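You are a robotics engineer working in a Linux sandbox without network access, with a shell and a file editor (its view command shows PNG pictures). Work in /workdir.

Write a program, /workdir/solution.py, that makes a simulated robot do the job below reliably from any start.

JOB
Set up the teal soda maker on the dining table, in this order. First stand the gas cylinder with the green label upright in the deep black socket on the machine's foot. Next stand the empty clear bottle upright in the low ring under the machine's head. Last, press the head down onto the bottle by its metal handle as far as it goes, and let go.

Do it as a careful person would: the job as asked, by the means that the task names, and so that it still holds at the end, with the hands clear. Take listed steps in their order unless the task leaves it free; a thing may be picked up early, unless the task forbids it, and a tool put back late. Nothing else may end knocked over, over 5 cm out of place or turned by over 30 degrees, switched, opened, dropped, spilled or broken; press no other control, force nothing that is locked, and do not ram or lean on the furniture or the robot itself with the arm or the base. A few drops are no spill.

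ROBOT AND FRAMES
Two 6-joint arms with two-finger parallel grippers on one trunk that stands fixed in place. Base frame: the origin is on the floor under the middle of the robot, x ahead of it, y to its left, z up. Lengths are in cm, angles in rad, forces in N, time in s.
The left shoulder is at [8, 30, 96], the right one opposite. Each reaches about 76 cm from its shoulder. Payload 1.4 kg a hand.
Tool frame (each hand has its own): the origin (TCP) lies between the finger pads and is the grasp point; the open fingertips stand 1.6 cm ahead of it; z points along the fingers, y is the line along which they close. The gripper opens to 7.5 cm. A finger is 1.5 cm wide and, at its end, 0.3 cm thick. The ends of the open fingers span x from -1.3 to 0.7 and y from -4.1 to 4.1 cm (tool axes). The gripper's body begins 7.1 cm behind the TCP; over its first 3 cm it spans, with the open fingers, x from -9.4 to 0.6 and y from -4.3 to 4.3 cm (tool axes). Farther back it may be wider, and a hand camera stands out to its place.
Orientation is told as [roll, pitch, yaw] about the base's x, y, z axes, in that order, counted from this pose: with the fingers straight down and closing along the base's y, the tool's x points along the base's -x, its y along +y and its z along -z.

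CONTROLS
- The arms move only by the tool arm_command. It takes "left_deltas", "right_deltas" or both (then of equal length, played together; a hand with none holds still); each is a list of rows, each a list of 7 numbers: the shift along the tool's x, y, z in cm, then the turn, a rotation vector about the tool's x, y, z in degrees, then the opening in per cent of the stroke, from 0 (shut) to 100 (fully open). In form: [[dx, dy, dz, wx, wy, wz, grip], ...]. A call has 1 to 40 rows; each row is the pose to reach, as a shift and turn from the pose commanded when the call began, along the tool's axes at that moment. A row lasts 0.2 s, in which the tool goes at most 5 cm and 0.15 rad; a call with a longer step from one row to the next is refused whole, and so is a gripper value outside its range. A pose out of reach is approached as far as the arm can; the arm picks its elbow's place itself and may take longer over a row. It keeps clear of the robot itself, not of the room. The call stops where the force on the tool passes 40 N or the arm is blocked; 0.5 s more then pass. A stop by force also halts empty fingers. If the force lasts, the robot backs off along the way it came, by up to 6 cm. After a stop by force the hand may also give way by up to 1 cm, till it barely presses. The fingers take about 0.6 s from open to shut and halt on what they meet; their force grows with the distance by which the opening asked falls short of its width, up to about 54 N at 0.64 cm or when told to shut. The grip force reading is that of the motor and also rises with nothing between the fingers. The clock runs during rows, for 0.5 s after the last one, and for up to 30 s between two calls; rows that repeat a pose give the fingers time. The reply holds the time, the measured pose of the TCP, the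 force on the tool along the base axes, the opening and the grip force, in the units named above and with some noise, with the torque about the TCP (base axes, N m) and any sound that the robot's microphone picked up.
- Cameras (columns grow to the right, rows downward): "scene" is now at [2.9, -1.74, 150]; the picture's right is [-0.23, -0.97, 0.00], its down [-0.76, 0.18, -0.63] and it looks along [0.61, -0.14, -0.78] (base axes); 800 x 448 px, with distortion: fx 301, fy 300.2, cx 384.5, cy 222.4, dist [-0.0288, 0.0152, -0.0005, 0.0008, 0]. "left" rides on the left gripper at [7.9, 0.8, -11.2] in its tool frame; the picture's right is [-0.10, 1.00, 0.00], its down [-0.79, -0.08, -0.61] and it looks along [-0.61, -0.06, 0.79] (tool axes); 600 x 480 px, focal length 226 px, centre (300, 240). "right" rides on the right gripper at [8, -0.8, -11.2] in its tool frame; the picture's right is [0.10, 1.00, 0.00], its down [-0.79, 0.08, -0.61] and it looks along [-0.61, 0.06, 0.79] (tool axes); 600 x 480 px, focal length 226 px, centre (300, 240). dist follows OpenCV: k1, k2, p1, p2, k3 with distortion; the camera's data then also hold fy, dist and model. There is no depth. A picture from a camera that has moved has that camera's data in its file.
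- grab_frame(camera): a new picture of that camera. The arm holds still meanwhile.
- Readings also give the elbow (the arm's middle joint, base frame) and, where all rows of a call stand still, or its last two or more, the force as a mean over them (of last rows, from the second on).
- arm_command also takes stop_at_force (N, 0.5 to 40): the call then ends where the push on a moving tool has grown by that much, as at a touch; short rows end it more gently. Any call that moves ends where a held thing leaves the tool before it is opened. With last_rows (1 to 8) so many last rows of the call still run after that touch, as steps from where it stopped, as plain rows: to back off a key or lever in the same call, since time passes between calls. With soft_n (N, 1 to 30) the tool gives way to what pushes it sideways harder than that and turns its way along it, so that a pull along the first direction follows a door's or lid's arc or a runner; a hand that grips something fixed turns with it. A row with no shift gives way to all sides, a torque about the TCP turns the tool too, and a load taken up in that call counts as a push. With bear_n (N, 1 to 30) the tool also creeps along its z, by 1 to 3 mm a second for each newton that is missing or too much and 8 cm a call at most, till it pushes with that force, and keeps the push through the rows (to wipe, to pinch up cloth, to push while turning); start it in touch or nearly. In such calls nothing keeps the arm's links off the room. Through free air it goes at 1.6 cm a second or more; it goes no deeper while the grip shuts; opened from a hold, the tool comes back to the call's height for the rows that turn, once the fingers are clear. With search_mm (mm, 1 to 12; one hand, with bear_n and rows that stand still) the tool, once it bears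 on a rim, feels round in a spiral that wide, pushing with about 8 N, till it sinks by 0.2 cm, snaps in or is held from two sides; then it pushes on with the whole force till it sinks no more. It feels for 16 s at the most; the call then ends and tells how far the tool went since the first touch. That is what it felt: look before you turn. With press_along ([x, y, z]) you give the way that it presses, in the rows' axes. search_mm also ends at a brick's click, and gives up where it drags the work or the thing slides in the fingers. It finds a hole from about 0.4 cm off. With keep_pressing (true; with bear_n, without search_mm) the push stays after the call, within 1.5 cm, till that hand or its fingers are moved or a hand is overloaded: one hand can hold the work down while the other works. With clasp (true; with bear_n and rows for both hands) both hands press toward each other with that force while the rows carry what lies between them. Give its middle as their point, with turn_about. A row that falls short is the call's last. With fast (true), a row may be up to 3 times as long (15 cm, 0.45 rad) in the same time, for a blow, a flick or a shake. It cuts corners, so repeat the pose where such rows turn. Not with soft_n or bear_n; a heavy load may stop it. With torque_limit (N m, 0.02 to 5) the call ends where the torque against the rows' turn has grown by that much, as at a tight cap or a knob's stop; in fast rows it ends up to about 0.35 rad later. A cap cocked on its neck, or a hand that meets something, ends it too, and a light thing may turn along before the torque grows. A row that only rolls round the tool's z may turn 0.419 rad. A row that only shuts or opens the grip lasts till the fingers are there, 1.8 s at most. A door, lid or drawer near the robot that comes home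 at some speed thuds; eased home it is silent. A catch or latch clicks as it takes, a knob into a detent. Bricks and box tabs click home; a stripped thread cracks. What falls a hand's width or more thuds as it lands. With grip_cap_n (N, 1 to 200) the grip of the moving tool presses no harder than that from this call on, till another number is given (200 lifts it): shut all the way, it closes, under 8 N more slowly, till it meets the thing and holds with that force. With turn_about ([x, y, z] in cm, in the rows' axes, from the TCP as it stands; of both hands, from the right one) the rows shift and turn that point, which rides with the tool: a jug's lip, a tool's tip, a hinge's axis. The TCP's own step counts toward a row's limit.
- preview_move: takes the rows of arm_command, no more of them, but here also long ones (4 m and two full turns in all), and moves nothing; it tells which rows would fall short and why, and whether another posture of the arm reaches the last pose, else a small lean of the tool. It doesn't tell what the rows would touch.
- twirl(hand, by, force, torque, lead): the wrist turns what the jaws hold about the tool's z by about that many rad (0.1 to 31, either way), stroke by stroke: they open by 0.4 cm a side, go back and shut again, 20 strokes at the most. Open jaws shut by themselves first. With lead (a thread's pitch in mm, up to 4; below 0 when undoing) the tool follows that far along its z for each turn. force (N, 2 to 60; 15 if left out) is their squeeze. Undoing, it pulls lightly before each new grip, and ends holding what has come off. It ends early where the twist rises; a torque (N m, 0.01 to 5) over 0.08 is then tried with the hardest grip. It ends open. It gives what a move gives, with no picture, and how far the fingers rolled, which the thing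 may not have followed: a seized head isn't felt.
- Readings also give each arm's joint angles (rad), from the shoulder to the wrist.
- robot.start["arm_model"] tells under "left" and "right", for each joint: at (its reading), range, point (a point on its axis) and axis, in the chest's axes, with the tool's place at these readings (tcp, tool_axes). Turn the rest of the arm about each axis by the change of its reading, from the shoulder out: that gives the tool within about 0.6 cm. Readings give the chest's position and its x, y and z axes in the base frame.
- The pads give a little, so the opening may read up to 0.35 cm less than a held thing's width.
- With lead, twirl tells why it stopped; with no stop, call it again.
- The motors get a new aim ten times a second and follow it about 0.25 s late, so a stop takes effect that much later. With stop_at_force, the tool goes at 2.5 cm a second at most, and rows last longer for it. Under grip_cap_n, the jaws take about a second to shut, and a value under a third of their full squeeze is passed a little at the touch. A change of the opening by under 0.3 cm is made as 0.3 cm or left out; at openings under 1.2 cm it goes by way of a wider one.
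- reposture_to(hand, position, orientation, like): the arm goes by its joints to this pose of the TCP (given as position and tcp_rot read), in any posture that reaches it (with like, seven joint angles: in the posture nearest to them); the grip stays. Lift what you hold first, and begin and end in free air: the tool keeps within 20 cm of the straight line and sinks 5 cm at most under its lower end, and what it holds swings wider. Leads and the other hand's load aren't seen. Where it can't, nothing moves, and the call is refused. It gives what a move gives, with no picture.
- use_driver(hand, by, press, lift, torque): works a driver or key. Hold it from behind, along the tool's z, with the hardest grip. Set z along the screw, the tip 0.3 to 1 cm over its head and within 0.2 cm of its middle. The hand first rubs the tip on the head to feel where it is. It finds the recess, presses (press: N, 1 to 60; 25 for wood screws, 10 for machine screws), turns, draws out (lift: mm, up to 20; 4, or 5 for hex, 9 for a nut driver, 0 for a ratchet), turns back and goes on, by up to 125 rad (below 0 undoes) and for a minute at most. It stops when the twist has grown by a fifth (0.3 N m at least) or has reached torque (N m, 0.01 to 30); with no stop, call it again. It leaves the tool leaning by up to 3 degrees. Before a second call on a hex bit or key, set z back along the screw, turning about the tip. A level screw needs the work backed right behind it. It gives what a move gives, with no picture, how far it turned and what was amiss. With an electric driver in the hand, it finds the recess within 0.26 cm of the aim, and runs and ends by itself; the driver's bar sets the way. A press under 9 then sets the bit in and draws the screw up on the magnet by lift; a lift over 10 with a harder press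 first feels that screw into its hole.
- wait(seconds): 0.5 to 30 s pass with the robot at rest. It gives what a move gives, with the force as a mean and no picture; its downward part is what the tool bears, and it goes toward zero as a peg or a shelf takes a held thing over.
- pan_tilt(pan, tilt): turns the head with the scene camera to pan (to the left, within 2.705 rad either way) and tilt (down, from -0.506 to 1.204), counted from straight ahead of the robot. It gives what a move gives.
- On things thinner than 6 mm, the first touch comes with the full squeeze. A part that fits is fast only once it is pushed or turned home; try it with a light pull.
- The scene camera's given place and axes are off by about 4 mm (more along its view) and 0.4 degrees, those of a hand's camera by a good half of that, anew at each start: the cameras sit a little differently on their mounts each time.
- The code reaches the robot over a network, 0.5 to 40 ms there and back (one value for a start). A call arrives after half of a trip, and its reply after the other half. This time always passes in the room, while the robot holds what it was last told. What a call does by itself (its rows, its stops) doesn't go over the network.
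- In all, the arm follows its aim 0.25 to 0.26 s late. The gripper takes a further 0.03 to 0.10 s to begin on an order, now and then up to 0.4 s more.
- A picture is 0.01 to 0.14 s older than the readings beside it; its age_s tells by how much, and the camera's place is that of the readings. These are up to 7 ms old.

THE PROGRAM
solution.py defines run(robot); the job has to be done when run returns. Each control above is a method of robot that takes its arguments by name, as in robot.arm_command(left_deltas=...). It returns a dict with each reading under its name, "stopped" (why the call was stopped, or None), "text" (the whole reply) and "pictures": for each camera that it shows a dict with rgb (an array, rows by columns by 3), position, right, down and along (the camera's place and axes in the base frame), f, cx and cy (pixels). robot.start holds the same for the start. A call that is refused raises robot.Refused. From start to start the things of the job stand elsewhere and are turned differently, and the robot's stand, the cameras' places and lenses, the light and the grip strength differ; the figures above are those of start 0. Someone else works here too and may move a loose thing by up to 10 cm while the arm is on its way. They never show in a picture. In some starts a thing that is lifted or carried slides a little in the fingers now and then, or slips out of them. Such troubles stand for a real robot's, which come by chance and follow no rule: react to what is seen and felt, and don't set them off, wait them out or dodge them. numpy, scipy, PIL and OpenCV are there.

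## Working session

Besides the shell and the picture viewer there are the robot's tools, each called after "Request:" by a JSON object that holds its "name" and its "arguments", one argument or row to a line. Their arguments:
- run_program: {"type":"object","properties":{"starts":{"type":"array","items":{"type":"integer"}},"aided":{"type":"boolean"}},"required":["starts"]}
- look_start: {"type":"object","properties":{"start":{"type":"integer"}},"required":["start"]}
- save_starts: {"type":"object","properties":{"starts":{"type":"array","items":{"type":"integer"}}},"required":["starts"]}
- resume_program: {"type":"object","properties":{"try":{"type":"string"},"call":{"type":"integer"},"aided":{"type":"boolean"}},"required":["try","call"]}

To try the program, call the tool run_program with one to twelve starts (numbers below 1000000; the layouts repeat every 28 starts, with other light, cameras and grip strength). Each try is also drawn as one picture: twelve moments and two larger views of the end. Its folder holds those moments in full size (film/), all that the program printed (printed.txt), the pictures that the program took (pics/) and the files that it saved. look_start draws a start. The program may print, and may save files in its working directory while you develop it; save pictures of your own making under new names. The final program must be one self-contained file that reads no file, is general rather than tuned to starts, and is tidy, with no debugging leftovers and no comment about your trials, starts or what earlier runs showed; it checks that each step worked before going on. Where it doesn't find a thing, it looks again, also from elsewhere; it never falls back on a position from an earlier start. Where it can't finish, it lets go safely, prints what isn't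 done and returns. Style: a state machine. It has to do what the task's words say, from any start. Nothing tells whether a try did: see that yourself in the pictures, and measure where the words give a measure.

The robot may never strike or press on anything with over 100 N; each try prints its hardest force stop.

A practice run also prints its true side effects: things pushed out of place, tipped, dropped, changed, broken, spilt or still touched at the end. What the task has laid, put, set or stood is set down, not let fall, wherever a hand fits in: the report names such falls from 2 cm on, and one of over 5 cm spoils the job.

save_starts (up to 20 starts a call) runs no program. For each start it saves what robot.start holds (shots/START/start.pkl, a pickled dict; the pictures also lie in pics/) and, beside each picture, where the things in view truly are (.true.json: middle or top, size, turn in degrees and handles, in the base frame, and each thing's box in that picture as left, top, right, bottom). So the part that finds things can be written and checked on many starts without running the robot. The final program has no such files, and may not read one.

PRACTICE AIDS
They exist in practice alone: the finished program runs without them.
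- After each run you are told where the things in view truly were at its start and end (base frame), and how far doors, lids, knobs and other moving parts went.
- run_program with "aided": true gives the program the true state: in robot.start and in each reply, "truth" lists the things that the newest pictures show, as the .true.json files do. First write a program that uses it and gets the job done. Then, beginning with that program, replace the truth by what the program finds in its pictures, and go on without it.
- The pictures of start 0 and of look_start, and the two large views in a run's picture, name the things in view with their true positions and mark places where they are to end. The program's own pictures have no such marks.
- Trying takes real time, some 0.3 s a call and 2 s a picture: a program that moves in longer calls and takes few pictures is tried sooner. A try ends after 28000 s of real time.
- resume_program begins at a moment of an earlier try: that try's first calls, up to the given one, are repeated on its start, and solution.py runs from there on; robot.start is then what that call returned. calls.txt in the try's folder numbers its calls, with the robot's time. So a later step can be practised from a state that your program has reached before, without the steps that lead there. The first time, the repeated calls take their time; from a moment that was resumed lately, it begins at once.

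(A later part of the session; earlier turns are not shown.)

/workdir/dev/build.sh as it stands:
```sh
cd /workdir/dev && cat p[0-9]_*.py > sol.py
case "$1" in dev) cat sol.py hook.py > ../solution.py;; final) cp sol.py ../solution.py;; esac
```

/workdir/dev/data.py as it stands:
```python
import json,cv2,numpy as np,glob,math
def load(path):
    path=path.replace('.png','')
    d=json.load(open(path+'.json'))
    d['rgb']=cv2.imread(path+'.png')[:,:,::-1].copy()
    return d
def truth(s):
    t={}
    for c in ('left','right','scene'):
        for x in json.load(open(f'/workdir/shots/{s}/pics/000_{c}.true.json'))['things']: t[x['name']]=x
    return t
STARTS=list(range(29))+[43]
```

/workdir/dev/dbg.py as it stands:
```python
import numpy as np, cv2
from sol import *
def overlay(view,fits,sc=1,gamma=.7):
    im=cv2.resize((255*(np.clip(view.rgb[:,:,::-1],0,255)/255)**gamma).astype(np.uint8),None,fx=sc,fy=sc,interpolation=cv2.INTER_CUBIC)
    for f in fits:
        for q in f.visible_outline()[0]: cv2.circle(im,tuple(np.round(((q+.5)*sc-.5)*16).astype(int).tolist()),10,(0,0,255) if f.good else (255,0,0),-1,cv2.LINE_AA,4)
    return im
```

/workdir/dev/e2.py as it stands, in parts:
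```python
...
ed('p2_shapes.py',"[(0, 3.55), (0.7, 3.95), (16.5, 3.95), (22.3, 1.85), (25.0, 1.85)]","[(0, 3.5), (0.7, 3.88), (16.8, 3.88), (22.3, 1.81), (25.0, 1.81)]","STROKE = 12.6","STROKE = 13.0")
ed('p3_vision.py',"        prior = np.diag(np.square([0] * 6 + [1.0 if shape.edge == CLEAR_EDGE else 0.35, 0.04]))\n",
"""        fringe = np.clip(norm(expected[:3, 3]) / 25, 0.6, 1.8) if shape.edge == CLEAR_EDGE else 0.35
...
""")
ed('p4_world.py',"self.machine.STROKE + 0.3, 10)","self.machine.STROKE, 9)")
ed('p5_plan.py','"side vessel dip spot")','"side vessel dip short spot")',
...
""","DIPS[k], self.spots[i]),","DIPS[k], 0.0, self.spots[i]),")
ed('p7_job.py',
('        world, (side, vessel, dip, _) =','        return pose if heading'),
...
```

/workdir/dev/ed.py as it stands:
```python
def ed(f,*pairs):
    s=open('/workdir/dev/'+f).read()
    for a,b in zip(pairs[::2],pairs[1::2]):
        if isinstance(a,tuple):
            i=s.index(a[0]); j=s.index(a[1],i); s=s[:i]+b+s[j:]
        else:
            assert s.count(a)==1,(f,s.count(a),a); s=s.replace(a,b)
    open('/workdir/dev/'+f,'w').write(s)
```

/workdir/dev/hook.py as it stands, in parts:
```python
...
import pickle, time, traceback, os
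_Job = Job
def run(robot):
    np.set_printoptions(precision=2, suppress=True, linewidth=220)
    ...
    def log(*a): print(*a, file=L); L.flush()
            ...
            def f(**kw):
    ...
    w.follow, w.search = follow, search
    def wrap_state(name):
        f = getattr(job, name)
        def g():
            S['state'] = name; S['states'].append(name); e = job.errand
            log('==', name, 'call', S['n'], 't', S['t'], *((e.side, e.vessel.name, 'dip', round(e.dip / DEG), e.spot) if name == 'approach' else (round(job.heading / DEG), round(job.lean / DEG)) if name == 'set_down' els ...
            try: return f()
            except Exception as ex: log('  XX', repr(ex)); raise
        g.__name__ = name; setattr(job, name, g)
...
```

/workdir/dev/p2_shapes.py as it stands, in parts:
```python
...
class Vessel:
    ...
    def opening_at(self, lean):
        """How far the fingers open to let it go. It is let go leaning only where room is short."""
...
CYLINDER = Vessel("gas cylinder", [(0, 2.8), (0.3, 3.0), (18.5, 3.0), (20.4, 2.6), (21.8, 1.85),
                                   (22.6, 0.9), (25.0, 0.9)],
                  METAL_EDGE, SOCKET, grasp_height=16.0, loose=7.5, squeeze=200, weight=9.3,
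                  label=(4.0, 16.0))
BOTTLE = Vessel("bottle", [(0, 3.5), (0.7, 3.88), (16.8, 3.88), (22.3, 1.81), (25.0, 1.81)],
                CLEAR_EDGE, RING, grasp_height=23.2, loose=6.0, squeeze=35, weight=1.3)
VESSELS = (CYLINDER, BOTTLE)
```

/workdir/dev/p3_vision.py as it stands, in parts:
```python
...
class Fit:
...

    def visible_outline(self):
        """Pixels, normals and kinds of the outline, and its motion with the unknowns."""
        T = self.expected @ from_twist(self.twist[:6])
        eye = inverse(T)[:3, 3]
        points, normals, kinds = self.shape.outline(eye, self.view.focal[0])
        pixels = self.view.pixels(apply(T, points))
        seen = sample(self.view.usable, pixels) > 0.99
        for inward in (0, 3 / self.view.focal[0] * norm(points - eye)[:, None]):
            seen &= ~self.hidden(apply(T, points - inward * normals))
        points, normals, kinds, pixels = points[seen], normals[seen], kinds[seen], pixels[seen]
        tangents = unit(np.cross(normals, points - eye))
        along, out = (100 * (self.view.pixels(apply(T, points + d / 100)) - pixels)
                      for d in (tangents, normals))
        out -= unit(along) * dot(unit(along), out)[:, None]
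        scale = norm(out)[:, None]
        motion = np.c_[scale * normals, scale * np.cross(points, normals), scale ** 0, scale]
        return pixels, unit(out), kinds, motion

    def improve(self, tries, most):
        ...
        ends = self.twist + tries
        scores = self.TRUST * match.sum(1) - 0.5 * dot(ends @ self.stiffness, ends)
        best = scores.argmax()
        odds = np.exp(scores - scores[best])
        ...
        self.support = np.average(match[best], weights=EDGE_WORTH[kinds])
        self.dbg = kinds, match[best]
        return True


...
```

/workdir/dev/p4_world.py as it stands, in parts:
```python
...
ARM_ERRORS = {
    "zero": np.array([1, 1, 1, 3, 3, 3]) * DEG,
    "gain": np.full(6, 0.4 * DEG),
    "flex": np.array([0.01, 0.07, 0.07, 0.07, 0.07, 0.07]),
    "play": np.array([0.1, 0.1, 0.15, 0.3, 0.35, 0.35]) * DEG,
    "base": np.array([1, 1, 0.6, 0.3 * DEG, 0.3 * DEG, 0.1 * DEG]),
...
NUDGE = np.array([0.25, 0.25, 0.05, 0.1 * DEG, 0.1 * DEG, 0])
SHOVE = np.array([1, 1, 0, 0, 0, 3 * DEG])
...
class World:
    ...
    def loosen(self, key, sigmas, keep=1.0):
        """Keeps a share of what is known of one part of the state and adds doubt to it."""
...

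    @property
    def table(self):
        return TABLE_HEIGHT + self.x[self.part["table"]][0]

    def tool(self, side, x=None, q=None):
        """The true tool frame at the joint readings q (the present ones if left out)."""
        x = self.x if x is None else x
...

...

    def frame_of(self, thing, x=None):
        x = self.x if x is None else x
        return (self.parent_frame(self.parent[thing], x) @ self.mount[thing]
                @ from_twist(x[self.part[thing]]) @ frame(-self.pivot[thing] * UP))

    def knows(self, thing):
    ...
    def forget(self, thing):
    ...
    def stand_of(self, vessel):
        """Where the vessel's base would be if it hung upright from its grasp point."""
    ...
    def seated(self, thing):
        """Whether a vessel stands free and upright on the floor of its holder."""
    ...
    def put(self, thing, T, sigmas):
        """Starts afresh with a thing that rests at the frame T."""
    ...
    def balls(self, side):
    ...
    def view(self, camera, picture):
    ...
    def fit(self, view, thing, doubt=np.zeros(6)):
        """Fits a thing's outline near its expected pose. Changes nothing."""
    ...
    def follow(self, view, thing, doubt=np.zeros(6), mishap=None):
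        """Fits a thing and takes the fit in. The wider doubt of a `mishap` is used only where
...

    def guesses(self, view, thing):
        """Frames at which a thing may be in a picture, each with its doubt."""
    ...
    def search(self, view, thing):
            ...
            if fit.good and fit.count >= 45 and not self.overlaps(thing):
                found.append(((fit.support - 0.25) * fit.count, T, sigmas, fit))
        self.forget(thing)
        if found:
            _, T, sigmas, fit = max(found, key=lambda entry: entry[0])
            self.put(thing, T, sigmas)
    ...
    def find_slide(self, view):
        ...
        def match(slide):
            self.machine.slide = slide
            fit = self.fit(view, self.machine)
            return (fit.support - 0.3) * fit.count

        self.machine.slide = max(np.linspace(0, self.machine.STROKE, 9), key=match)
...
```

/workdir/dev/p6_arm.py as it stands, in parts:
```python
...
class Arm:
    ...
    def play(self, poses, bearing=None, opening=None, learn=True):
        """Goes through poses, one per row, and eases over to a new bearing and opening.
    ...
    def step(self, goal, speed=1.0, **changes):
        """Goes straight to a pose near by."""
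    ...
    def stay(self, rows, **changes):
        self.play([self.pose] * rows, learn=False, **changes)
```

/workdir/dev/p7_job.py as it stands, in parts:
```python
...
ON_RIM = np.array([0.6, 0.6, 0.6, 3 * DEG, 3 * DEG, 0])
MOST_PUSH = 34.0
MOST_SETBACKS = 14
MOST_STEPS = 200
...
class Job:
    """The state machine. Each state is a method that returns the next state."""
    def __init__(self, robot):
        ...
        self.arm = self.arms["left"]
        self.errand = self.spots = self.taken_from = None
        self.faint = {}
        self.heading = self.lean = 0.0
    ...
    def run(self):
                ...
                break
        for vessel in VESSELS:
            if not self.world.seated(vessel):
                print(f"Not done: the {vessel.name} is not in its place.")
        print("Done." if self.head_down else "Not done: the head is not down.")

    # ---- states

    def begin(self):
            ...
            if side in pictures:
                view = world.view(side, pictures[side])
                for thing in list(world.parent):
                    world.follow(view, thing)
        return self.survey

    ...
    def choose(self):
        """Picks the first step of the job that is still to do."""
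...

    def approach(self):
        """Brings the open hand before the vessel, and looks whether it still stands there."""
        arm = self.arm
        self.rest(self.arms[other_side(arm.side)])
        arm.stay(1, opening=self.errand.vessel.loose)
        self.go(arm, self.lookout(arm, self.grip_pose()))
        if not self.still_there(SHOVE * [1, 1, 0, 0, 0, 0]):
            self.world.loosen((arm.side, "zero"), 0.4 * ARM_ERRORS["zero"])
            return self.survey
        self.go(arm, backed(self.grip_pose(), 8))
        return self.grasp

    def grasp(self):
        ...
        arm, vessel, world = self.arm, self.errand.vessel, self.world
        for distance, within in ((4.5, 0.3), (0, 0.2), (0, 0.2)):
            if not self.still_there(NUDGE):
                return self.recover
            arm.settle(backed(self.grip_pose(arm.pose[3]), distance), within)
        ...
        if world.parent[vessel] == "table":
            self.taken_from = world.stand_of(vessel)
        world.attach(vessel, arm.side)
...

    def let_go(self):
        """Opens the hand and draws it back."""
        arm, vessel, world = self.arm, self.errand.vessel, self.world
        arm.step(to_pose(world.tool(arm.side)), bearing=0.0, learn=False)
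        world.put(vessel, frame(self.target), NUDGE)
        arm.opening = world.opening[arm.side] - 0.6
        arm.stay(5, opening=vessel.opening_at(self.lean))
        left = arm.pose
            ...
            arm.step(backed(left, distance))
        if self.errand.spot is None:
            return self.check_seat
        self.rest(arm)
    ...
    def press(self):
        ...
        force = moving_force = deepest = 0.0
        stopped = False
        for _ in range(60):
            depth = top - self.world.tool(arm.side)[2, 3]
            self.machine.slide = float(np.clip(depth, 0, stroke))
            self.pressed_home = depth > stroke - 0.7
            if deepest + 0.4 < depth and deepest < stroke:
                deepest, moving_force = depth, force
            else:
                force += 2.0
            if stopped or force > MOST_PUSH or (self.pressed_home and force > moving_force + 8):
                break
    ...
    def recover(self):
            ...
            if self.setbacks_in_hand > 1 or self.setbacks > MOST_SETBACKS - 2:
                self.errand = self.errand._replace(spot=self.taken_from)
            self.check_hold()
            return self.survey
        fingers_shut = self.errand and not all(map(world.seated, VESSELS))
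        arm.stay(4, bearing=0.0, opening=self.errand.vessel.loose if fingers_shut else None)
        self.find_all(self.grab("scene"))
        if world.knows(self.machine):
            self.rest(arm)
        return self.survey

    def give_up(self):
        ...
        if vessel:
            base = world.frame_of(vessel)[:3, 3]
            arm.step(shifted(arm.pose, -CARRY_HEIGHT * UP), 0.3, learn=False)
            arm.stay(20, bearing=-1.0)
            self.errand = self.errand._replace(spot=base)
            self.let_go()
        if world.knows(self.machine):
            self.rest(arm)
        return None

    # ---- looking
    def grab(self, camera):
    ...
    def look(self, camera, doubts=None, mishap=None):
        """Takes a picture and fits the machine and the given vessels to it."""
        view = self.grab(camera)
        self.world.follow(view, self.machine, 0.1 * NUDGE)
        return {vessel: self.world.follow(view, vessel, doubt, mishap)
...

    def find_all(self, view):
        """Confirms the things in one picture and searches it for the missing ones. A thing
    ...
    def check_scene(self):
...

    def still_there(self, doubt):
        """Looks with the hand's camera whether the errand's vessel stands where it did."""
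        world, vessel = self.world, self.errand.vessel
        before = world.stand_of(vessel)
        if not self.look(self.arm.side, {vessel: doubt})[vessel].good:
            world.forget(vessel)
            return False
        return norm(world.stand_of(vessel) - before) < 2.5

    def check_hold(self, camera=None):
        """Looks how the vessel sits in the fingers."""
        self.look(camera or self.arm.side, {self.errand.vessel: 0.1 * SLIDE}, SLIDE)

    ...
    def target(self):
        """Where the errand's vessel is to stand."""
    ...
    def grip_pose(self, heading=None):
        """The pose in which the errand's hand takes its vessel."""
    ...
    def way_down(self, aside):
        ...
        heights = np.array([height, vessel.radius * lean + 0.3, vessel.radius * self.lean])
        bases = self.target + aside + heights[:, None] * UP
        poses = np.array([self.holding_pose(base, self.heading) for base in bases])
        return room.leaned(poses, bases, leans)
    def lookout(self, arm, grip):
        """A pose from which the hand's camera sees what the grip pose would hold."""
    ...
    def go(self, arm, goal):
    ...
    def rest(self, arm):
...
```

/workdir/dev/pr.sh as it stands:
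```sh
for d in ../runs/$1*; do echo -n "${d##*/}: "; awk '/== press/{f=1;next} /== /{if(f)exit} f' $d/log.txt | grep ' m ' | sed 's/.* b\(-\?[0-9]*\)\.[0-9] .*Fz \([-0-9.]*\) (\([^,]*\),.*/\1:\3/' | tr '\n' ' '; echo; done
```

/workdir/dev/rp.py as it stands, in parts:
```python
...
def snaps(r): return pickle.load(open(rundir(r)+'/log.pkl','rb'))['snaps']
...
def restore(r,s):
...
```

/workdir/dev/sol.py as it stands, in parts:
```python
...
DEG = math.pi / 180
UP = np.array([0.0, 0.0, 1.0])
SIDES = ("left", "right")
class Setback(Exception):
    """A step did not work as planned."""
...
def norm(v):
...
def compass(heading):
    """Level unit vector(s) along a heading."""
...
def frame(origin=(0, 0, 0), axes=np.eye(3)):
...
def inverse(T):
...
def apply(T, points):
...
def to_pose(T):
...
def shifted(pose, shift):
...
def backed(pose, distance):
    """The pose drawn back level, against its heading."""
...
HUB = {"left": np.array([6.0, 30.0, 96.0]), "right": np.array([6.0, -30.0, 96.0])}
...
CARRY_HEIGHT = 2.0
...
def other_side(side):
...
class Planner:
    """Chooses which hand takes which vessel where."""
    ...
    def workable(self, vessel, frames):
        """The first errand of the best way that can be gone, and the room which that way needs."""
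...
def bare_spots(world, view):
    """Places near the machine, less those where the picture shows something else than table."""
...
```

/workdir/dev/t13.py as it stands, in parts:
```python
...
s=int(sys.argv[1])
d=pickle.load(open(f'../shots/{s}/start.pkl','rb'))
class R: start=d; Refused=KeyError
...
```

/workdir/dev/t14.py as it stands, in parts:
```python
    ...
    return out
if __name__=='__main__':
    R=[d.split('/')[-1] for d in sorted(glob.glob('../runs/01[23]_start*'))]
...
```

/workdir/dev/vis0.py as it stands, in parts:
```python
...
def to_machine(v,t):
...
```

```bash
cd /workdir/dev && sh pr.sh 014 | cut -c1-330
```

```text
014_start13: -2:0.13 -4:0.14 -6:0.3 -8:1.54 -8:2.77 -8:3.97 -8:5.01 -8:6.33 -8:7.97 -8:9.67 -8:11.38 -8:13.09 -8:13.1 -10:13.1 -12:13.1 -14:13.1 -16:13.1 0:13.1 0:13.1 
014_start17: -2:0.14 -4:0.34 -6:1.18 -6:2.44 -6:3.99 -6:5.49 -6:6.79 -6:7.84 -6:8.83 -6:9.97 -6:11.04 -6:12.08 -6:13.1 -6:13.1 -8:13.1 -10:13.1 -12:13.1 -14:13.1 0:13.1 0:13.1 
014_start20: -2:0.15 -4:0.15 -6:0.16 -8:0.16 -10:0.52 -10:0.84 -12:1.75 -12:3.1 -12:4.46 -12:5.78 -12:6.95 -12:8.09 -12:9.23 -12:10.54 -12:11.73 -12:12.96 -12:13.1 -14:13.1 -16:13.1 -18:13.1 -20:13.1 0:13.1 0:13.1 
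014_start21: -2:0.14 -4:0.14 -6:0.15 -8:0.15 -10:0.17 -12:1.28 -12:2.72 -12:4.23 -12:5.72 -12:6.95 -12:8.14 -12:9.56 -12:11.05 -12:12.46 -12:13.1 -12:13.1 -14:13.1 -16:13.1 -18:13.1 -20:13.1 -20:13.1 -22:13.1 -24:13.1 -26:13.1 -28:13.1 0:13.1 0:13.1 
014_start22: -2:0.14 -4:0.14 -6:0.15 -8:0.15 -10:0.34 -12:1.56 -12:2.9 -12:4.07 -12:5.41 -12:6.56 -12:7.7 -12:9.04 -12:10.18 -12:11.25 -12:12.4 -12:13.1 -12:13.1 -14:13.1 -16:13.1 -18:13.1 -20:13.1 0:13.1 0:13.1 
014_start23: -2:0.13 -2:0.13 -4:0.14 -6:0.29 -8:1.15 -8:2.44 -8:3.89 -8:5.43 -8:6.72 -8:7.79 -8:8.84 -8:9.92 -8:10.94 -8:12.06 -8:13.1 -8:13.1 -10:13.1 -12:13.1 -14:13.1 -16:13.1 0:13.1 0:13.1 
014_start24: -2:0.14 -4:0.15 -6:0.31 -8:1.4 -8:2.89 -8:4.61 -8:6.3 -8:7.68 -8:9.14 -8:10.64 -8:12.04 -8:13.1 -8:13.1 -10:13.1 -12:13.1 -14:13.1 -16:13.1 0:13.1 0:13.1 
014_start25: -2:0.16 -4:0.35 -6:1.13 -6:2.53 -6:3.95 -6:5.39 -6:6.66 -6:7.76 -6:8.55 -6:9.47 -6:10.45 -6:11.37 -6:12.35 -6:13.1 -6:13.1 -8:13.1 -10:13.1 -12:13.1 -14:13.1 0:13.1 0:13.1 
014_start26: -2:0.15 -4:0.16 -6:0.67 -8:2.27 -8:4.76 -8:7.16 -8:9.01 -8:10.88 -8:12.69 -8:13.1 -8:13.1 -10:13.1 -12:13.1 -14:13.1 -16:13.1 0:13.1 0:13.1 
014_start27: -2:0.15 -4:0.16 -6:0.76 -6:1.55 -6:2.49 -6:3.52 -6:4.58 -6:5.43 -6:6.21 -6:6.76 -6:7.07 -8:8.65 -8:10.72 -8:12.82 -8:13.1 -10:13.1 -12:13.1 -14:13.1 -16:13.1 -16:13.1 -18:13.1 -20:13.1 -22:13.1 -24:13.1 0:13.1 0:13.1 
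014_start41: -2:0.14 -4:0.14 -6:0.15 -8:0.59 -10:1.98 -10:3.59 -10:4.9 -10:6.18 -10:8.35 -10:10.33 -10:12.33 -10:13.1 -10:13.1 -12:13.1 -14:13.1 -16:13.1 -18:13.1 0:13.1 0:13.1 
```

```bash
cd /workdir/dev && a=$(grep '== press' ../runs/014_start21/log.txt | head -1 | awk '{print $4}'); ./lg 014_start21 $((a-6)) 400 | cut -c1-150| awk 'NR<12||NR>26'; cat t12.py; python er.py bot 014 | cut -c1-200 | head -30
```

```text
 m 256 l 1 [56.1 17.4 102.] err [0.03 0.13 0.11] b0.0 w 0.0 Fz -0.5 T [7.5 0.7 2.2] 0
 m 257 l 14 [58.4 7.7 122.7] err [-0.37 0.2 0.82] b0.0 w 0.0 Fz 2.4 T [7.5 0.7 2.2] 0
 fit 0.56/283 d0.3 259 scene mac [58.27 0.85 75.8] -0.1
 fit 0.47/114 d1.3 261 left mac [58.26 0.83 75.8] -0.1
 m 262 l 4 [58.8 7.5 120.4] err [0.16 0.14 -0.11] b0.0 w 0.0 Fz 3.3 T [7.5 0.7 2.2] 0
== press call 262 t 328.9
 m 263 l 7 [58.7 7.4 119.3] err [0.13 0.04 0.38] b-2.0 w 0.0 Fz 5.2 (0.14, [58.0, 1.0, 99.7])
 m 264 l 5 [58.8 7.4 119.2] err [0.17 0.04 1.39] b-4.0 w 0.0 Fz 8.7 (0.14, [58.0, 1.0, 99.7])
 m 265 l 4 [58.8 7.4 119.1] err [0.16 0.06 1.4] b-6.0 w 0.0 Fz 7.1 (0.15, [58.0, 1.0, 99.7])
 m 266 l 4 [58.8 7.4 119.1] err [0.14 0.05 1.41] b-8.0 w 0.0 Fz 12.4 (0.15, [58.0, 1.0, 99.7])
 m 267 l 4 [58.8 7.4 118.9] err [0.12 0.11 1.29] b-10.0 w 0.0 Fz 9.1 (0.17, [58.0, 1.0, 99.7])
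 m 283 l 4 [58.7 7.4 105.] err [0.29 0. 0.59] b-20.0 w 0.0 Fz 22.1 (13.1, [58.0, 1.0, 99.7])
 m 284 l 4 [58.8 7.5 104.9] err [0.32 0.13 0.42] b-22.0 w 0.0 Fz 23.0 (13.1, [58.0, 1.0, 99.7])
 m 285 l 4 [58.7 7.4 104.8] err [0.29 0.02 0.48] b-24.0 w 0.0 Fz 24.9 (13.1, [58.0, 1.0, 99.7])
 m 286 l 4 [58.8 7.4 104.7] err [0.31 0.06 0.48] b-26.0 w 0.0 Fz 27.0 (13.1, [58.0, 1.0, 99.7])
 !! 287 stopped in row 4 (left hand): the arm was blocked (hand on something outside); the commanded pose is now the measured one l's z of: [1.92, -1.
chest position: [-0.01, -0.0, 95.99]
chest axes: [[1.0, 0.0, 0.0001], [0.0, 1.0, 0.0], [-0.0001, 0.0, 1.0]]
head pan, tilt: [0.016, 0.901]
stops so far: 1
stopped in row 4 (left hand): the arm was blocked (hand on something outside); the commanded pose is now the measured one
 m 287 l 4 [59. 7.5 106.5] err [0.59 0.11 2.36] b-28.0 w 0.0 Fz -0.4 (13.1, [58.0, 1.0, 99.7])
 m 288 l 8 [59. 7.5 106.3] err [-0.08 -0. -0.21] b0.0 w 0.0 Fz -0.1 (13.1, [58.0, 1.0, 99.7])
 m 289 l 8 [58.7 7.3 109.] err [0.13 -0.04 -1.89] b0.0 w 0.0 Fz -2.5 (13.1, [58.0, 1.0, 99.7])
== check_head call 289 t 372.2
 m 290 l 15 [49. 32.6 99.7] err [0. 0.33 0.16] b0.0 w 0.0 Fz 0.1 T [7.5 0.7 2.2] 0
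 fit 0.57/210 d0.7 292 left mac [58.25 0.84 75.81] -0.1
 fit 0.53/126 d0.4 292 left gas machine [-7.99 0.02 2.22] tilt [-0.04 -0.05] ERR [-0.09 0.01 0.02] tt 0
 fit 0.49/108 d0.5 292 left bot machine [7.7 0.55 2.22] tilt [0.07 0.03] ERR [0.21 -0.14 0.02] tt 0
 XX Setback('the head is not all the way down')
== recover call 294 t 378.4
 m 295 l 4 [48.9 32.6 99.2] err [-0.09 0.3 -0.28] b0.0 w 0.0 Fz 1.4 T [7.5 0.7 2.2] 0
 fit 0.57/266 d0.2 297 scene mac [58.24 0.85 75.81] -0.1
 m 298 l 10 [35.6 35.9 105.6] err [0.47 0.17 0.61] b0.0 w 0.0 Fz -0.4 T [7.5 0.7 2.2] 0
== survey call 298 t 384.8
 fit 0.57/266 d0.2 301 scene mac [58.23 0.85 75.81] -0.1
== choose call 301 t 386.9
== reach_handle call 301 t 386.9
 m 302 l 1 [35.2 35.8 105.5] err [0.06 0.11 0.46] b0.0 w 0.0 Fz 2.1 T [7.5 0.7 2.2] 0
 m 303 l 21 [57. 8.1 108.5] err [-1.38 0.73 -0.3] b0.0 w 0.0 Fz -2.5 T [7.5 0.7 2.2] 0
 fit 0.57/266 d0.3 305 scene mac [58.26 0.85 75.8] -0.1
 fit 0.36/119 d0.9 307 left mac [58.26 0.85 75.81] -0.1
 m 308 l 4 [57.7 7.7 107.8] err [-0.6 0.33 0.02] b0.0 w 0.0 Fz 2.6 T [7.5 0.7 2.2] 0
 m 309 l 4 [58.1 7.5 107.8] err [-0.17 0.09 -0.01] b0.0 w 0.0 Fz 0.2 T [7.5 0.7 2.2] 0
== press call 309 t 398.0
 m 310 l 7 [58.1 7.5 106.5] err [-0.2 0.08 0.25] b-0.0 w 0.0 Fz 1.5 (13.1, [58.0, 1.0, 99.7])
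 m 311 l 4 [58.1 7.5 106.5] err [-0.17 0.07 0.94] b-0.0 w 0.0 Fz 4.2 (13.1, [58.0, 1.0, 99.7])
 m 312 l 4 [58.1 7.4 106.4] err [-0.19 0.05 0.87] b-2.0 w 0.0 Fz 4.6 (13.1, [58.0, 1.0, 99.7])
 m 313 l 4 [58.1 7.5 106.4] err [-0.2 0.1 0.89] b-4.0 w 0.0 Fz 6.5 (13.1, [58.0, 1.0, 99.7])
 m 314 l 4 [58.1 7.5 106.4] err [-0.2 0.09 0.94] b-6.0 w 0.0 Fz 9.7 (13.1, [58.0, 1.0, 99.7])
 m 315 l 4 [58.1 7.5 106.3] err [-0.18 0.06 0.97] b-8.0 w 0.0 Fz 11.8 (13.1, [58.0, 1.0, 99.7])
 m 316 l 8 [58.1 7.5 106.5] err [-0.16 0.06 1.13] b0.0 w 0.0 Fz 3.5 (13.1, [58.0, 1.0, 99.7])
 m 317 l 7 [58.5 7.4 109.4] err [0.17 0.01 -0.19] b0.0 w 0.0 Fz -1.5 (13.1, [58.0, 1.0, 99.7])
== check_head call 317 t 410.9
 m 318 l 16 [51.4 33.2 97.2] err [0.68 0.46 -0.85] b0.0 w 0.0 Fz -0.6 T [7.5 0.7 2.2] 0
 fit 0.57/198 d0.5 320 left mac [58.25 0.86 75.82] -0.1
 fit 0.51/128 d0.2 320 left gas machine [-7.98 0.02 2.22] tilt [-0.06 -0.04] ERR [-0.09 0.01 0.02] tt 0
 fit 0.44/78 d0.6 320 left bot machine [7.62 0.54 2.23] tilt [0.06 0.03] ERR [0.13 -0.16 0.03] tt 0
from rp import *
ims=[]
for d in sorted(sum((glob.glob(f'/workdir/runs/{a}*') for a in sys.argv[1:]),[])):
    r=d.split('/')[-1]; S=snaps(r); ch=[s for s in S if s['state']=='check_head']
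    if not ch: continue
    for s in [ch[0]]+[s for s in S if s['camera']=='scene' and s['pic']>ch[0]['pic']][:1]+[s for s in S if s['camera']=='scene' and s['state']=='survey' and s['pic']<ch[0]['pic']][-1:]:
        w,v,th=restore(r,s); o=[]
        for w.machine.slide in (0,3,6,9,11,12,13):
            f=w.fit(v,w.machine); o.append('%d/%d'%(100*f.support,f.count))
        print(r,s['pic'],v.camera,*o)
        if v.camera!='scene': ims.append(overlay(v,[f],.75))
mont(ims[:6],3,'/tmp/m.png')
014_start13 [' l:2,0,0 s:1,0,1 l:1,-2,0 s:1,0,1 l:-1,0,2 s:1,0,1 s:1,1,1 l:0,-1,1']
014_start17 [' l:1,0,0 s:1,0,1 l:5,-2,-2 s:2,1,-1 l:0,-2,1 s:0,-2,1 s:0,-3,1 l:1,-4,7']
014_start20 [' l:-1,-1,0 s:0,-1,1 l:1,0,0 s:1,0,0 l:-1,-3,1 s:-1,-3,2 s:-1,-2,2 l:0,-4,2']
014_start21 [' l:1,-2,0 s:0,0,1 l:-1,1,0 s:1,0,1 l:1,-5,6 s:0,-5,6 s:1,-4,7 l:0,-5,6']
014_start22 [' l:-1,-2,0 s:-1,-2,0 l:-1,1,-1 s:0,1,1 l:-1,-1,2 s:-1,0,2 s:-2,1,2 l:-1,-1,2']
014_start23 [' l:1,2,0 s:-2,2,-1 l:1,3,0 s:2,0,0 l:-1,-2,-1 s:0,-3,0 s:0,-3,0 l:0,-3,1']
014_start24 [' l:0,0,1 s:1,0,2 l:2,0,1 s:1,1,1 l:0,-2,4 s:0,-1,4 s:0,-2,4 l:0,-3,4']
014_start25 [' l:1,-1,0 s:0,0,1 l:-1,1,1 s:0,1,2 l:-1,-2,3 s:-1,-2,4 s:-1,-2,3 l:0,-3,3']
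014_start26 [' l:2,-3,2 s:1,-3,1 l:1,-4,2 s:1,-4,1 l:-1,-1,1 s:-1,-2,1 s:-1,-2,2 l:-1,-4,2']
014_start27 [' l:0,0,-1 s:1,1,0 l:0,0,0 s:1,0,0 l:0,-1,1 s:0,0,2 s:-1,1,1 l:0,-1,3']
014_start41 [' l:2,0,-1 s:1,1,0 l:2,0,0 s:2,0,1 l:-1,0,1 s:1,2,1 s:0,3,1 l:-1,-1,0']
```

```bash
cd /workdir/runs && for d in 0*_start*; do [ -f $d/log.txt ] && awk -v d=$d '/^==/{if((p=="approach"&&$2!="grasp")||(p=="grasp"&&$2!="lift"))print d,p,$0; p=$2}' $d/log.txt; done; cd ../dev; python - <<'EOF'
from rp import *
for d in sorted(glob.glob('../runs/0*_start*')):
    r=d.split('/')[-1]
    try: S=snaps(r)
    except Exception: continue
    if not S or not S[0]['truth']: continue
    for n,t in(('soda bottle','bottle'),('gas cylinder','gas cylinder'),('soda maker','machine')):
        c0=np.array(S[0]['truth'][n]['centre'])
        for s in S:
            if s['things'].get(t,[0])[0] in SIDES: break
            c=np.array(s['truth'][n]['centre'])
            if norm(c-c0)>.8: print(r,n,s['pic'],s.get('state'),c0,c); break
EOF
```

```text
013_start14 approach == survey call 63 t 92.4
013_start10 gas cylinder 111 recover [ 76.9 -13.   88.5] [ 76.1 -13.1  88.5]
```

```bash
cd /workdir/dev && ./lg 013_start14 55 74 | cut -c1-170; grep -m3 'right mac' ../runs/013_start14/log.txt | cut -c1-200;  grep 'right mac' ../runs/013_start14/log.txt | tail -1 | cut -c1-200; python rp.py 013_start14 2 1 63 71
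```

```text
 m 55 l 4 [48. 22.5 99.8] err [-0.06 0.01 -0.07] b0.0 w 6.01 Fz -1.2 T [-2.5 20.1 0.] 0
 m 56 l 13 [35.1 35.8 104.4] err [-0.21 -0.27 0.01] b0.0 w 6.01 Fz -4.9 T [-2.5 20.1 0.] 0
== survey call 56 t 81.0
 fit 0.54/339 d0.3 59 scene mac [57.45 1.03 76.56] -0.0
 fit 0.51/187 d0.1 59 scene gas table [19.05 -13.94 0.02] tilt [-0.03 -0.] ERR [0.15 0.06 0.02] tt 0
 fit 0.59/165 d1.5 59 scene bot table [-2.01 19.92 0.01] tilt [-0.04 0.01] ERR [0.48 -0.18 0.01] tt 0
== choose call 59 t 83.0
== approach call 59 t 83.0 right gas cylinder dip 15 None
 m 60 r 1 [35.7 -37.1 106.4] err [-0.01 0.03 -0.09] b0.0 w 7.51 Fz -2.1 T [18.9 -14. 0.] 0
 m 61 r 15 [57.9 -18.2 101.5] err [-0.07 -0.24 0.19] b0.0 w 7.51 Fz -2.4 T [18.9 -14. 0.] 0
 fit 0.68/51 d2.4 63 right mac [57.21 1.18 76.6] 0.1
 BAD 0.35/192 d0.9 63 right gas table [19.03 -13.94 0.02] tilt [-0.04 0.] ERR [0.12 0.06 0.02] tt 0
== survey call 63 t 92.4
 fit 0.55/339 d0.3 66 scene mac [57.22 1.18 76.61] 0.1
 search 66 scene gas table [19. -13.94 0.03] tilt [-0.05 0.01] ERR [0.09 0.07 0.03] tt 0
 fit 0.59/165 d0.2 66 scene bot table [-1.99 19.91 0.] tilt [-0.06 0.02] ERR [0.49 -0.18 0.] tt 0
== choose call 66 t 94.7
== approach call 66 t 94.7 right gas cylinder dip 15 None
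 m 67 r 1 [58. -18. 101.6] err [0.07 0. 0.26] b0.0 w 7.51 Fz 1.7 T [18.9 -14. 0.] 0
 m 68 r 4 [57.4 -17.5 101.4] err [0.1 -0.13 0.19] b0.0 w 7.51 Fz -3.3 T [18.9 -14. 0.] 0
 fit 0.73/53 d0.8 70 right mac [57.17 1.19 76.62] 0.1
 fit 0.48/192 d3.7 70 right gas table [18.39 -14.29 0.] tilt [-0.03 0.01] ERR [-0.52 -0.29 0.] tt 0
 m 71 r 9 [66.7 -14.4 94.9] err [-0.05 0.07 -0.12] b0.0 w 7.51 Fz 2.1 T [18.9 -14. 0.] 0
== grasp call 71 t 103.6
 BAD 0.82/21 d0.3 73 right mac [57.16 1.19 76.57] 0.1
 fit 0.57/157 d1.6 73 right gas table [18.59 -14.26 -0.01] tilt [-0.02 0.02] ERR [-0.32 -0.26 -0.01] tt 0
 m 74 r 4 [70.5 -13.7 94.8] err [0.03 0.03 0.2] b0.0 w 7.51 Fz 1.3 T [18.9 -14. 0.] 0
   BAD 0.27/41 d1.3 0 right mac [56.9   1.12 76.61] -0.0 zero [0. 0. 0. 0. 0. 0.] base [0. 0. 0.]
   fit 0.68/51 d2.4 63 right mac [57.21  1.18 76.6 ] 0.1 zero [-0.73  0.85  0.56  2.55  0.89 -2.83] base [ 0.85  0.79 -0.38]
   fit 0.73/53 d0.8 70 right mac [57.17  1.19 76.62] 0.1 zero [-0.54  0.68  0.45  3.14  0.2  -3.01] base [ 0.83  0.87 -0.37]
   fit 0.50/170 d0.9 226 right mac [57.42  1.24 76.46] 0.1 zero [ 0.49  0.95 -0.18  4.21  0.26 -3.35] base [ 1.28 -0.28  0.52]
```

View /tmp/m.png

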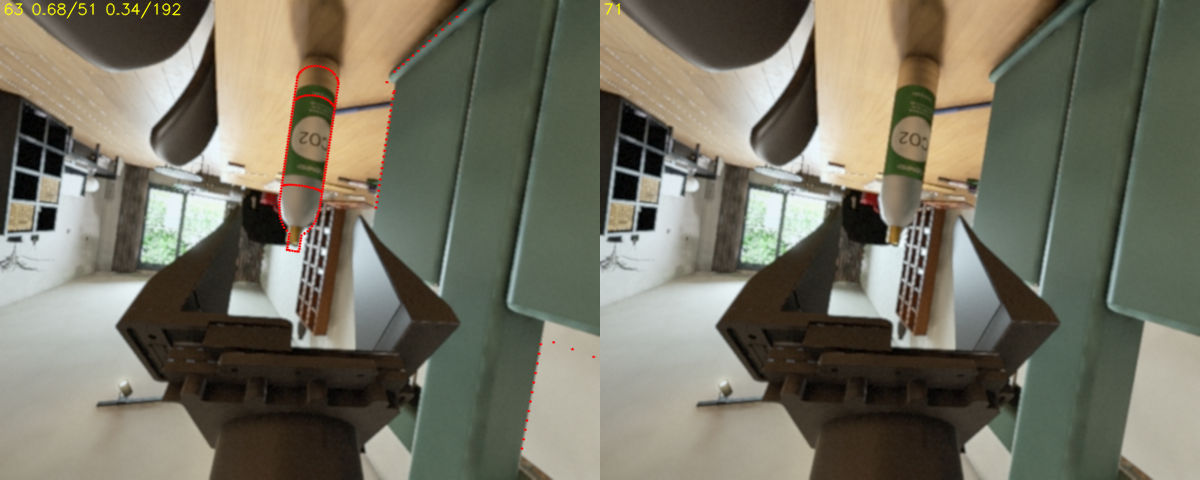

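```bash
cd /workdir/dev && python - <<'EOF'
from ed import ed
ed('p3_vision.py',"        self.dbg = kinds, match[best]\n","",
"""    def visible_outline(self):""",'''    @property
    def evidence(self):
        """How much of the outline is matched beyond what chance would match."""
        return (self.support - 0.25) * self.count

    def visible_outline(self):''')
ed('p4_world.py',
"found.append(((fit.support - 0.25) * fit.count, T, sigmas, fit))","found.append((fit, T, sigmas))",
"_, T, sigmas, fit = max(found, key=lambda entry: entry[0])","fit, T, sigmas = max(found, key=lambda entry: entry[0].evidence)",
"""            fit = self.fit(view, self.machine)
            return (fit.support - 0.3) * fit.count
""","""            return self.fit(view, self.machine).evidence
""",
"""    def frame_of(self, thing, x=None):
""","""    def frame_of(self, thing, x=None):
        if not self.knows(thing):
            raise Setback(f"the {thing.name} is out of sight")
""",
"""    def guesses(self, view, thing):""",'''    def follow_all(self, view, doubts, mishap=None):
        """Follows the machine and the given vessels, the best seen of them first."""
        doubts = {self.machine: 0.1 * NUDGE, **doubts}
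        order = sorted(filter(self.knows, doubts),
                       key=lambda thing: -self.fit(view, thing, doubts[thing]).evidence)
        return {thing: self.follow(view, thing, doubts[thing], mishap if thing in VESSELS else None)
                for thing in order}

    def guesses(self, view, thing):''')
ed('p7_job.py',
("        for vessel in VESSELS:\n            if not self.world.seated(vessel):\n                print","    # ---- states"),
'''        undone = [f"the {v.name} is not in its place" for v in VESSELS if not self.world.seated(v)]
        undone += [] if self.head_down else ["the head is not down"]
        print(f"Not done: {'; '.join(undone)}." if undone else "Done.")

''',
("                view = world.view(side, pictures[side])","        return self.survey"),
"""                world.follow_all(world.view(side, pictures[side]),
                                 dict.fromkeys(VESSELS, 0.1 * NUDGE))
""",
("    def approach(self):","        self.go(arm, backed(self.grip_pose(), 8))"),'''    def approach(self):
        """Brings the open hand before the vessel, and looks whether it still stands there."""
        arm, vessel, world = self.arm, self.errand.vessel, self.world
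        self.origin = world.stand_of(vessel)
        self.rest(self.arms[other_side(arm.side)])
        arm.stay(1, opening=vessel.loose)
        self.go(arm, self.lookout(arm, self.grip_pose()))
        self.check_scene()
        if not self.still_there(SHOVE * [1, 1, 0, 0, 0, 0]):
            world.loosen((arm.side, "zero"), 0.4 * ARM_ERRORS["zero"])
            return self.survey
''',
"        self.errand = self.spots = self.taken_from = None\n","        self.errand = self.spots = self.origin = self.safe_spot = None\n",
"            self.taken_from = world.stand_of(vessel)","            self.safe_spot = world.stand_of(vessel)",
"_replace(spot=self.taken_from)","_replace(spot=self.safe_spot)",
("    def let_go(self):","        if self.errand.spot is None:\n            return self.check_seat"),'''    def let_go(self):
        """Leaves the vessel standing on its target."""
        arm, world = self.arm, self.world
        arm.step(to_pose(world.tool(arm.side)), bearing=0.0, learn=False)
        world.put(self.errand.vessel, frame(self.target), NUDGE)
        arm.release(self.errand.vessel.opening_at(self.lean))
''',
"""            self.pressed_home = depth > stroke - 0.7
            if deepest + 0.4 < depth and deepest < stroke:
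                deepest, moving_force = depth, force
            else:
                force += 2.0
""","""            if depth > deepest + 0.4 and not self.pressed_home:
                deepest, moving_force = depth, force
            else:
                force += 2.0
            self.pressed_home |= depth > stroke - 0.8
""",
"        stopped = False\n","        stopped = self.pressed_home = False\n",
("        fingers_shut = self.errand","        self.find_all(self.grab"),"""        fetching = self.errand and not all(map(world.seated, VESSELS))
        arm.stay(4, bearing=0.0, opening=self.errand.vessel.loose if fetching else None)
""",
("            base = world.frame_of(vessel)[:3, 3]\n","        if world.knows(self.machine):\n            self.rest(arm)\n        return None"),
"""            arm.step(shifted(arm.pose, -CARRY_HEIGHT * UP), 0.3, learn=False)
            arm.stay(20, bearing=-1.0)
            arm.step(to_pose(world.tool(arm.side)), bearing=0.0, learn=False)
            standing = frame(world.stand_of(vessel))
            world.forget(vessel)
            arm.release(vessel.loose)
            world.put(vessel, standing, NUDGE)
""",
("        view = self.grab(camera)\n        self.world.follow(view, self.machine","    def find_all"),"""        return self.world.follow_all(self.grab(camera), doubts or {}, mishap)

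""",
("    def still_there(self, doubt):","    def check_hold"),'''    def still_there(self, doubt):
        """Looks with the hand's camera whether the errand's vessel stands where it did."""
        world, vessel = self.world, self.errand.vessel

        def unmoved():
            return norm(world.stand_of(vessel) - self.origin) < 3

        if unmoved() and not self.look(self.arm.side, {vessel: doubt})[vessel].good:
            world.forget(vessel)
        return world.knows(vessel) and unmoved()

''',
"        bases = self.target + aside + heights[:, None] * UP\n",
"""        inward = RIGHTING_DRIFT * (leans - lean)[:, None] * room.to_machine[1, :3]
        bases = self.target + aside + inward + heights[:, None] * UP
""",
"MOST_PUSH = 34.0\n","RIGHTING_DRIFT = 0.045 / DEG\nMOST_PUSH = 34.0\n")
ed('p6_arm.py',"""        self.play([self.pose] * rows, learn=False, **changes)
""",'''        self.play([self.pose] * rows, learn=False, **changes)

    def release(self, opening):
        """Eases the fingers open and draws the hand back."""
        self.opening = self.world.opening[self.side] - 0.6
        self.stay(5, opening=opening)
        grip = self.pose
        for distance in (0, 2.5, 5, 8):
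            self.step(backed(grip, distance))

''')
EOF
tail -5 p6_arm.py | cat -A | tail -4; sh build.sh dev; python - <<'EOF'
import sys; sys.path.insert(0,'.')
from rp import *
r='014_start22'; s=[s for s in snaps(r) if s['pic']==61][-1]
w,v,th=restore(r,s); sp=bare_spots(w,v)
for k in range(3):
    P=Planner(w,sp); e,balls=P.workable(CYLINDER,{}); b=w.stand_of(BOTTLE); print(e.side,e.dip/DEG,e.spot,b,(BOTTLE.distance(balls[:,:3]-b)-balls[:,3]).min())
EOF
```

```text
            self.step(backed(grip, distance))$
$
$
$
right 8.0 [47.27 23.28 76.25] [56.27 26.22 76.24] 2.708563409750055
right 8.0 [47.27 23.28 76.25] [56.27 26.22 76.24] 2.705827219862308
right 8.0 [47.27 23.28 76.25] [56.27 26.22 76.24] 2.6987742633836005
```

```bash
cd /workdir/dev && python - <<'EOF'
from ed import ed
ed('p7_job.py',"""        for distance, within in ((4.5, 0.3), (0, 0.2), (0, 0.2)):
            if not self.still_there(NUDGE):
""","""        clear = arm.pose
        for distance, within in ((4.5, 0.3), (0, 0.2), (0, 0.2)):
            if not self.still_there(NUDGE):
                arm.step(clear)
""")
s=open('p6_arm.py').read().rstrip('\n')+'\n\n\n'; open('p6_arm.py','w').write(s)
EOF
sh build.sh dev; cat > t15.py <<'EOF'
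# planner feasibility with moved vessels
from dbg import *
import pickle,time,sys, multiprocessing as mp
np.set_printoptions(precision=0,suppress=True,linewidth=200)
def one(a):
    s,vi,k=a; ves=VESSELS[vi]
    d=pickle.load(open(f'../shots/{s}/start.pkl','rb'))
    class R: start=d; Refused=KeyError
    j=Job(R); j.find_all(j.world.view('scene',d['pictures']['scene'])); w=j.world; M=w.frame_of(w.machine)
    p=w.stand_of(ves)+8*compass(k*math.pi/4); loc=apply(inverse(M),p)
    if w.machine.distance(loc[None]+2*UP)[0]<ves.radius+.5: return f'{s} {ves.name} {loc[:2]} touches'
    w.put(ves,frame(p),NUDGE); out=[]; t0=time.time()
    for n in range(6):
        try: st=j.choose()
        except Setback as e: out.append('FAIL'); break
        if st==j.reach_handle: break
        e=j.errand; out.append(e.side[0]+e.vessel.name[0]+str(round(e.dip/DEG))+('' if e.spot is None else '*')); w.put(e.vessel,frame(j.target),NUDGE)
    return f'{s} {ves.name} {loc[:2]} {p[:2]} r{norm(p[:2]-HUB["right"][:2]):.0f} {out} {time.time()-t0:.0f}s'
if __name__=='__main__':
    with mp.Pool(2) as p:
        for l in p.imap(one,[(s,v,k) for s in map(int,sys.argv[1:]) for v in (0,1) for k in range(8)]): print(l,flush=True)
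EOF
export OMP_NUM_THREADS=1 OPENBLAS_NUM_THREADS=1; timeout 560 python t15.py 0 17
```

```text
0 gas cylinder [ 27. -14.] [ 80. -12.] r76 ['lb8*', 'rg0*', 'lg15', 'lb8'] 22s
0 gas cylinder [25. -8.] [78. -6.] r76 ['lb8*', 'rg0*', 'lg15', 'lb8'] 42s
0 gas cylinder [19. -6.] [72. -4.] r71 ['lb8*', 'rg0*', 'lg15', 'lb8'] 36s
0 gas cylinder [14. -8.] touches
0 gas cylinder [ 11. -14.] [ 64. -12.] r61 ['lb15*', 'rg15*', 'lg15', 'lb8'] 20s
0 gas cylinder [ 13. -20.] [ 67. -18.] r62 ['lb15*', 'rg22*', 'lg15', 'lb8'] 19s
0 gas cylinder [ 19. -22.] [ 72. -20.] r67 ['lb15*', 'lb8*', 'rg22', 'lb8'] 17s
0 gas cylinder [ 25. -20.] [ 78. -18.] r73 ['lb15*', 'rg8*', 'lg15', 'lb8'] 32s
0 bottle [-14.  -6.] touches
0 bottle [-17.  -0.] touches
0 bottle [-22.   2.] [31.  4.] r42 ['lb15*', 'rg22', 'lb8'] 27s
0 bottle [-28.   0.] [25.  2.] r37 ['lb15*', 'rg22', 'lb8'] 27s
0 bottle [-30.  -6.] [23. -4.] r31 ['lb15*', 'rg22', 'lb8'] 26s
0 bottle [-28. -11.] [ 25. -10.] r28 ['lb15*', 'rg22', 'lb8'] 28s
0 bottle [-22. -14.] [ 31. -12.] r31 ['lb15*', 'rg22', 'lb8'] 26s
0 bottle [-17. -11.] [ 36. -10.] r37 ['lb15*', 'rg22', 'lb8'] 27s
17 gas cylinder [ 27. -14.] [ 85. -12.] r81 ['FAIL'] 1s
17 gas cylinder [25. -8.] [82. -6.] r80 ['lb8*', 'rg0', 'lb0'] 95s
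17 gas cylinder [19. -6.] [77. -4.] r75 ['lb15*', 'rg0*', 'lg15', 'lb0'] 19s
17 gas cylinder [13. -8.] touches
17 gas cylinder [ 11. -14.] [ 69. -12.] r65 ['lb15*', 'rg15', 'lb0'] 11s
17 gas cylinder [ 13. -20.] [ 71. -18.] r66 ['lb15*', 'rg15', 'lb0'] 11s
17 gas cylinder [ 19. -22.] [ 77. -20.] r71 ['lb15*', 'lb15*', 'rg15', 'lb0'] 17s
17 gas cylinder [ 25. -20.] [ 82. -18.] r77 ['lb8*', 'rg0*', 'lg15', 'lb0'] 13s
17 bottle [-20. -10.] [38. -8.] r39 ['lb15*', 'rg15', 'lb0'] 11s
17 bottle [-22.  -4.] [36. -3.] r40 ['lb15*', 'rg15', 'lb0'] 12s
17 bottle [-28.  -2.] [30. -0.] r38 ['lb15*', 'rg15', 'lb0'] 11s
17 bottle [-33.  -4.] [24. -3.] r33 ['lb15*', 'rg15', 'lb0'] 11s
17 bottle [-36. -10.] [22. -8.] r27 ['lb15*', 'rg15', 'lb0'] 12s
17 bottle [-33. -16.] [ 24. -14.] r24 ['lb8*', 'rg15', 'lb0'] 11s
17 bottle [-28. -18.] [ 30. -16.] r28 ['lb15*', 'rg15', 'lb0'] 11s
17 bottle [-22. -16.] [ 36. -14.] r34 ['lb15*', 'rg15', 'lb0'] 11s
```

```bash
cd /workdir/dev && python - <<'EOF'
from ed import ed
ed('hook.py',"    def wrap_state(name):\n",'''    rng = np.random.default_rng(int(np.asarray(robot.start['pictures']['scene']['rgb'], np.int64).sum())); done = set()
    def shove(v, d):
        for _ in range(50):
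            p = w.stand_of(v) + d()
            if w.machine.distance(apply(inverse(w.frame_of(w.machine)), p)[None] + 2 * UP)[0] > v.radius + 3 and norm((p - HUB[job.errand.side])[:2]) < 75:
                log('  FAULT shift', v.name, p - w.stand_of(v)); w.put(v, frame(p), NUDGE); job.origin = p; return
    def fault(name):
        if not FAULTS: return
        e = job.errand
        if name == 'approach' and (e.vessel, e.spot is None) not in done and rng.random() < .5:
            done.add((e.vessel, e.spot is None)); shove(e.vessel, lambda: rng.uniform(3, 10) * compass(rng.uniform(0, 6.28)))
        if name == 'looked' and (e.vessel, e.spot is None) not in done:
            done.add((e.vessel, e.spot is None)); h = job.grip_pose()[3]; shove(e.vessel, lambda: rng.uniform(1.5, 7) * compass(h + rng.uniform(1.5, 4.8)))
        if name == 'carry' and FAULTS == 2 and e.vessel is CYLINDER: raise Setback('test')
    ost = job.still_there
    def still_there(d):
        r = ost(d)
        if r and S['state'] == 'approach': fault('looked')
        return r
    job.still_there = still_there
    def wrap_state(name):
''',"            try: return f()\n","            try: fault(name); return f()\n","_Job = Job\n","FAULTS = 0\n")
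EOF
sh build.sh dev; sed -i 's/^FAULTS = 0/FAULTS = 1/' ../solution.py
```

```text
(no output)
```

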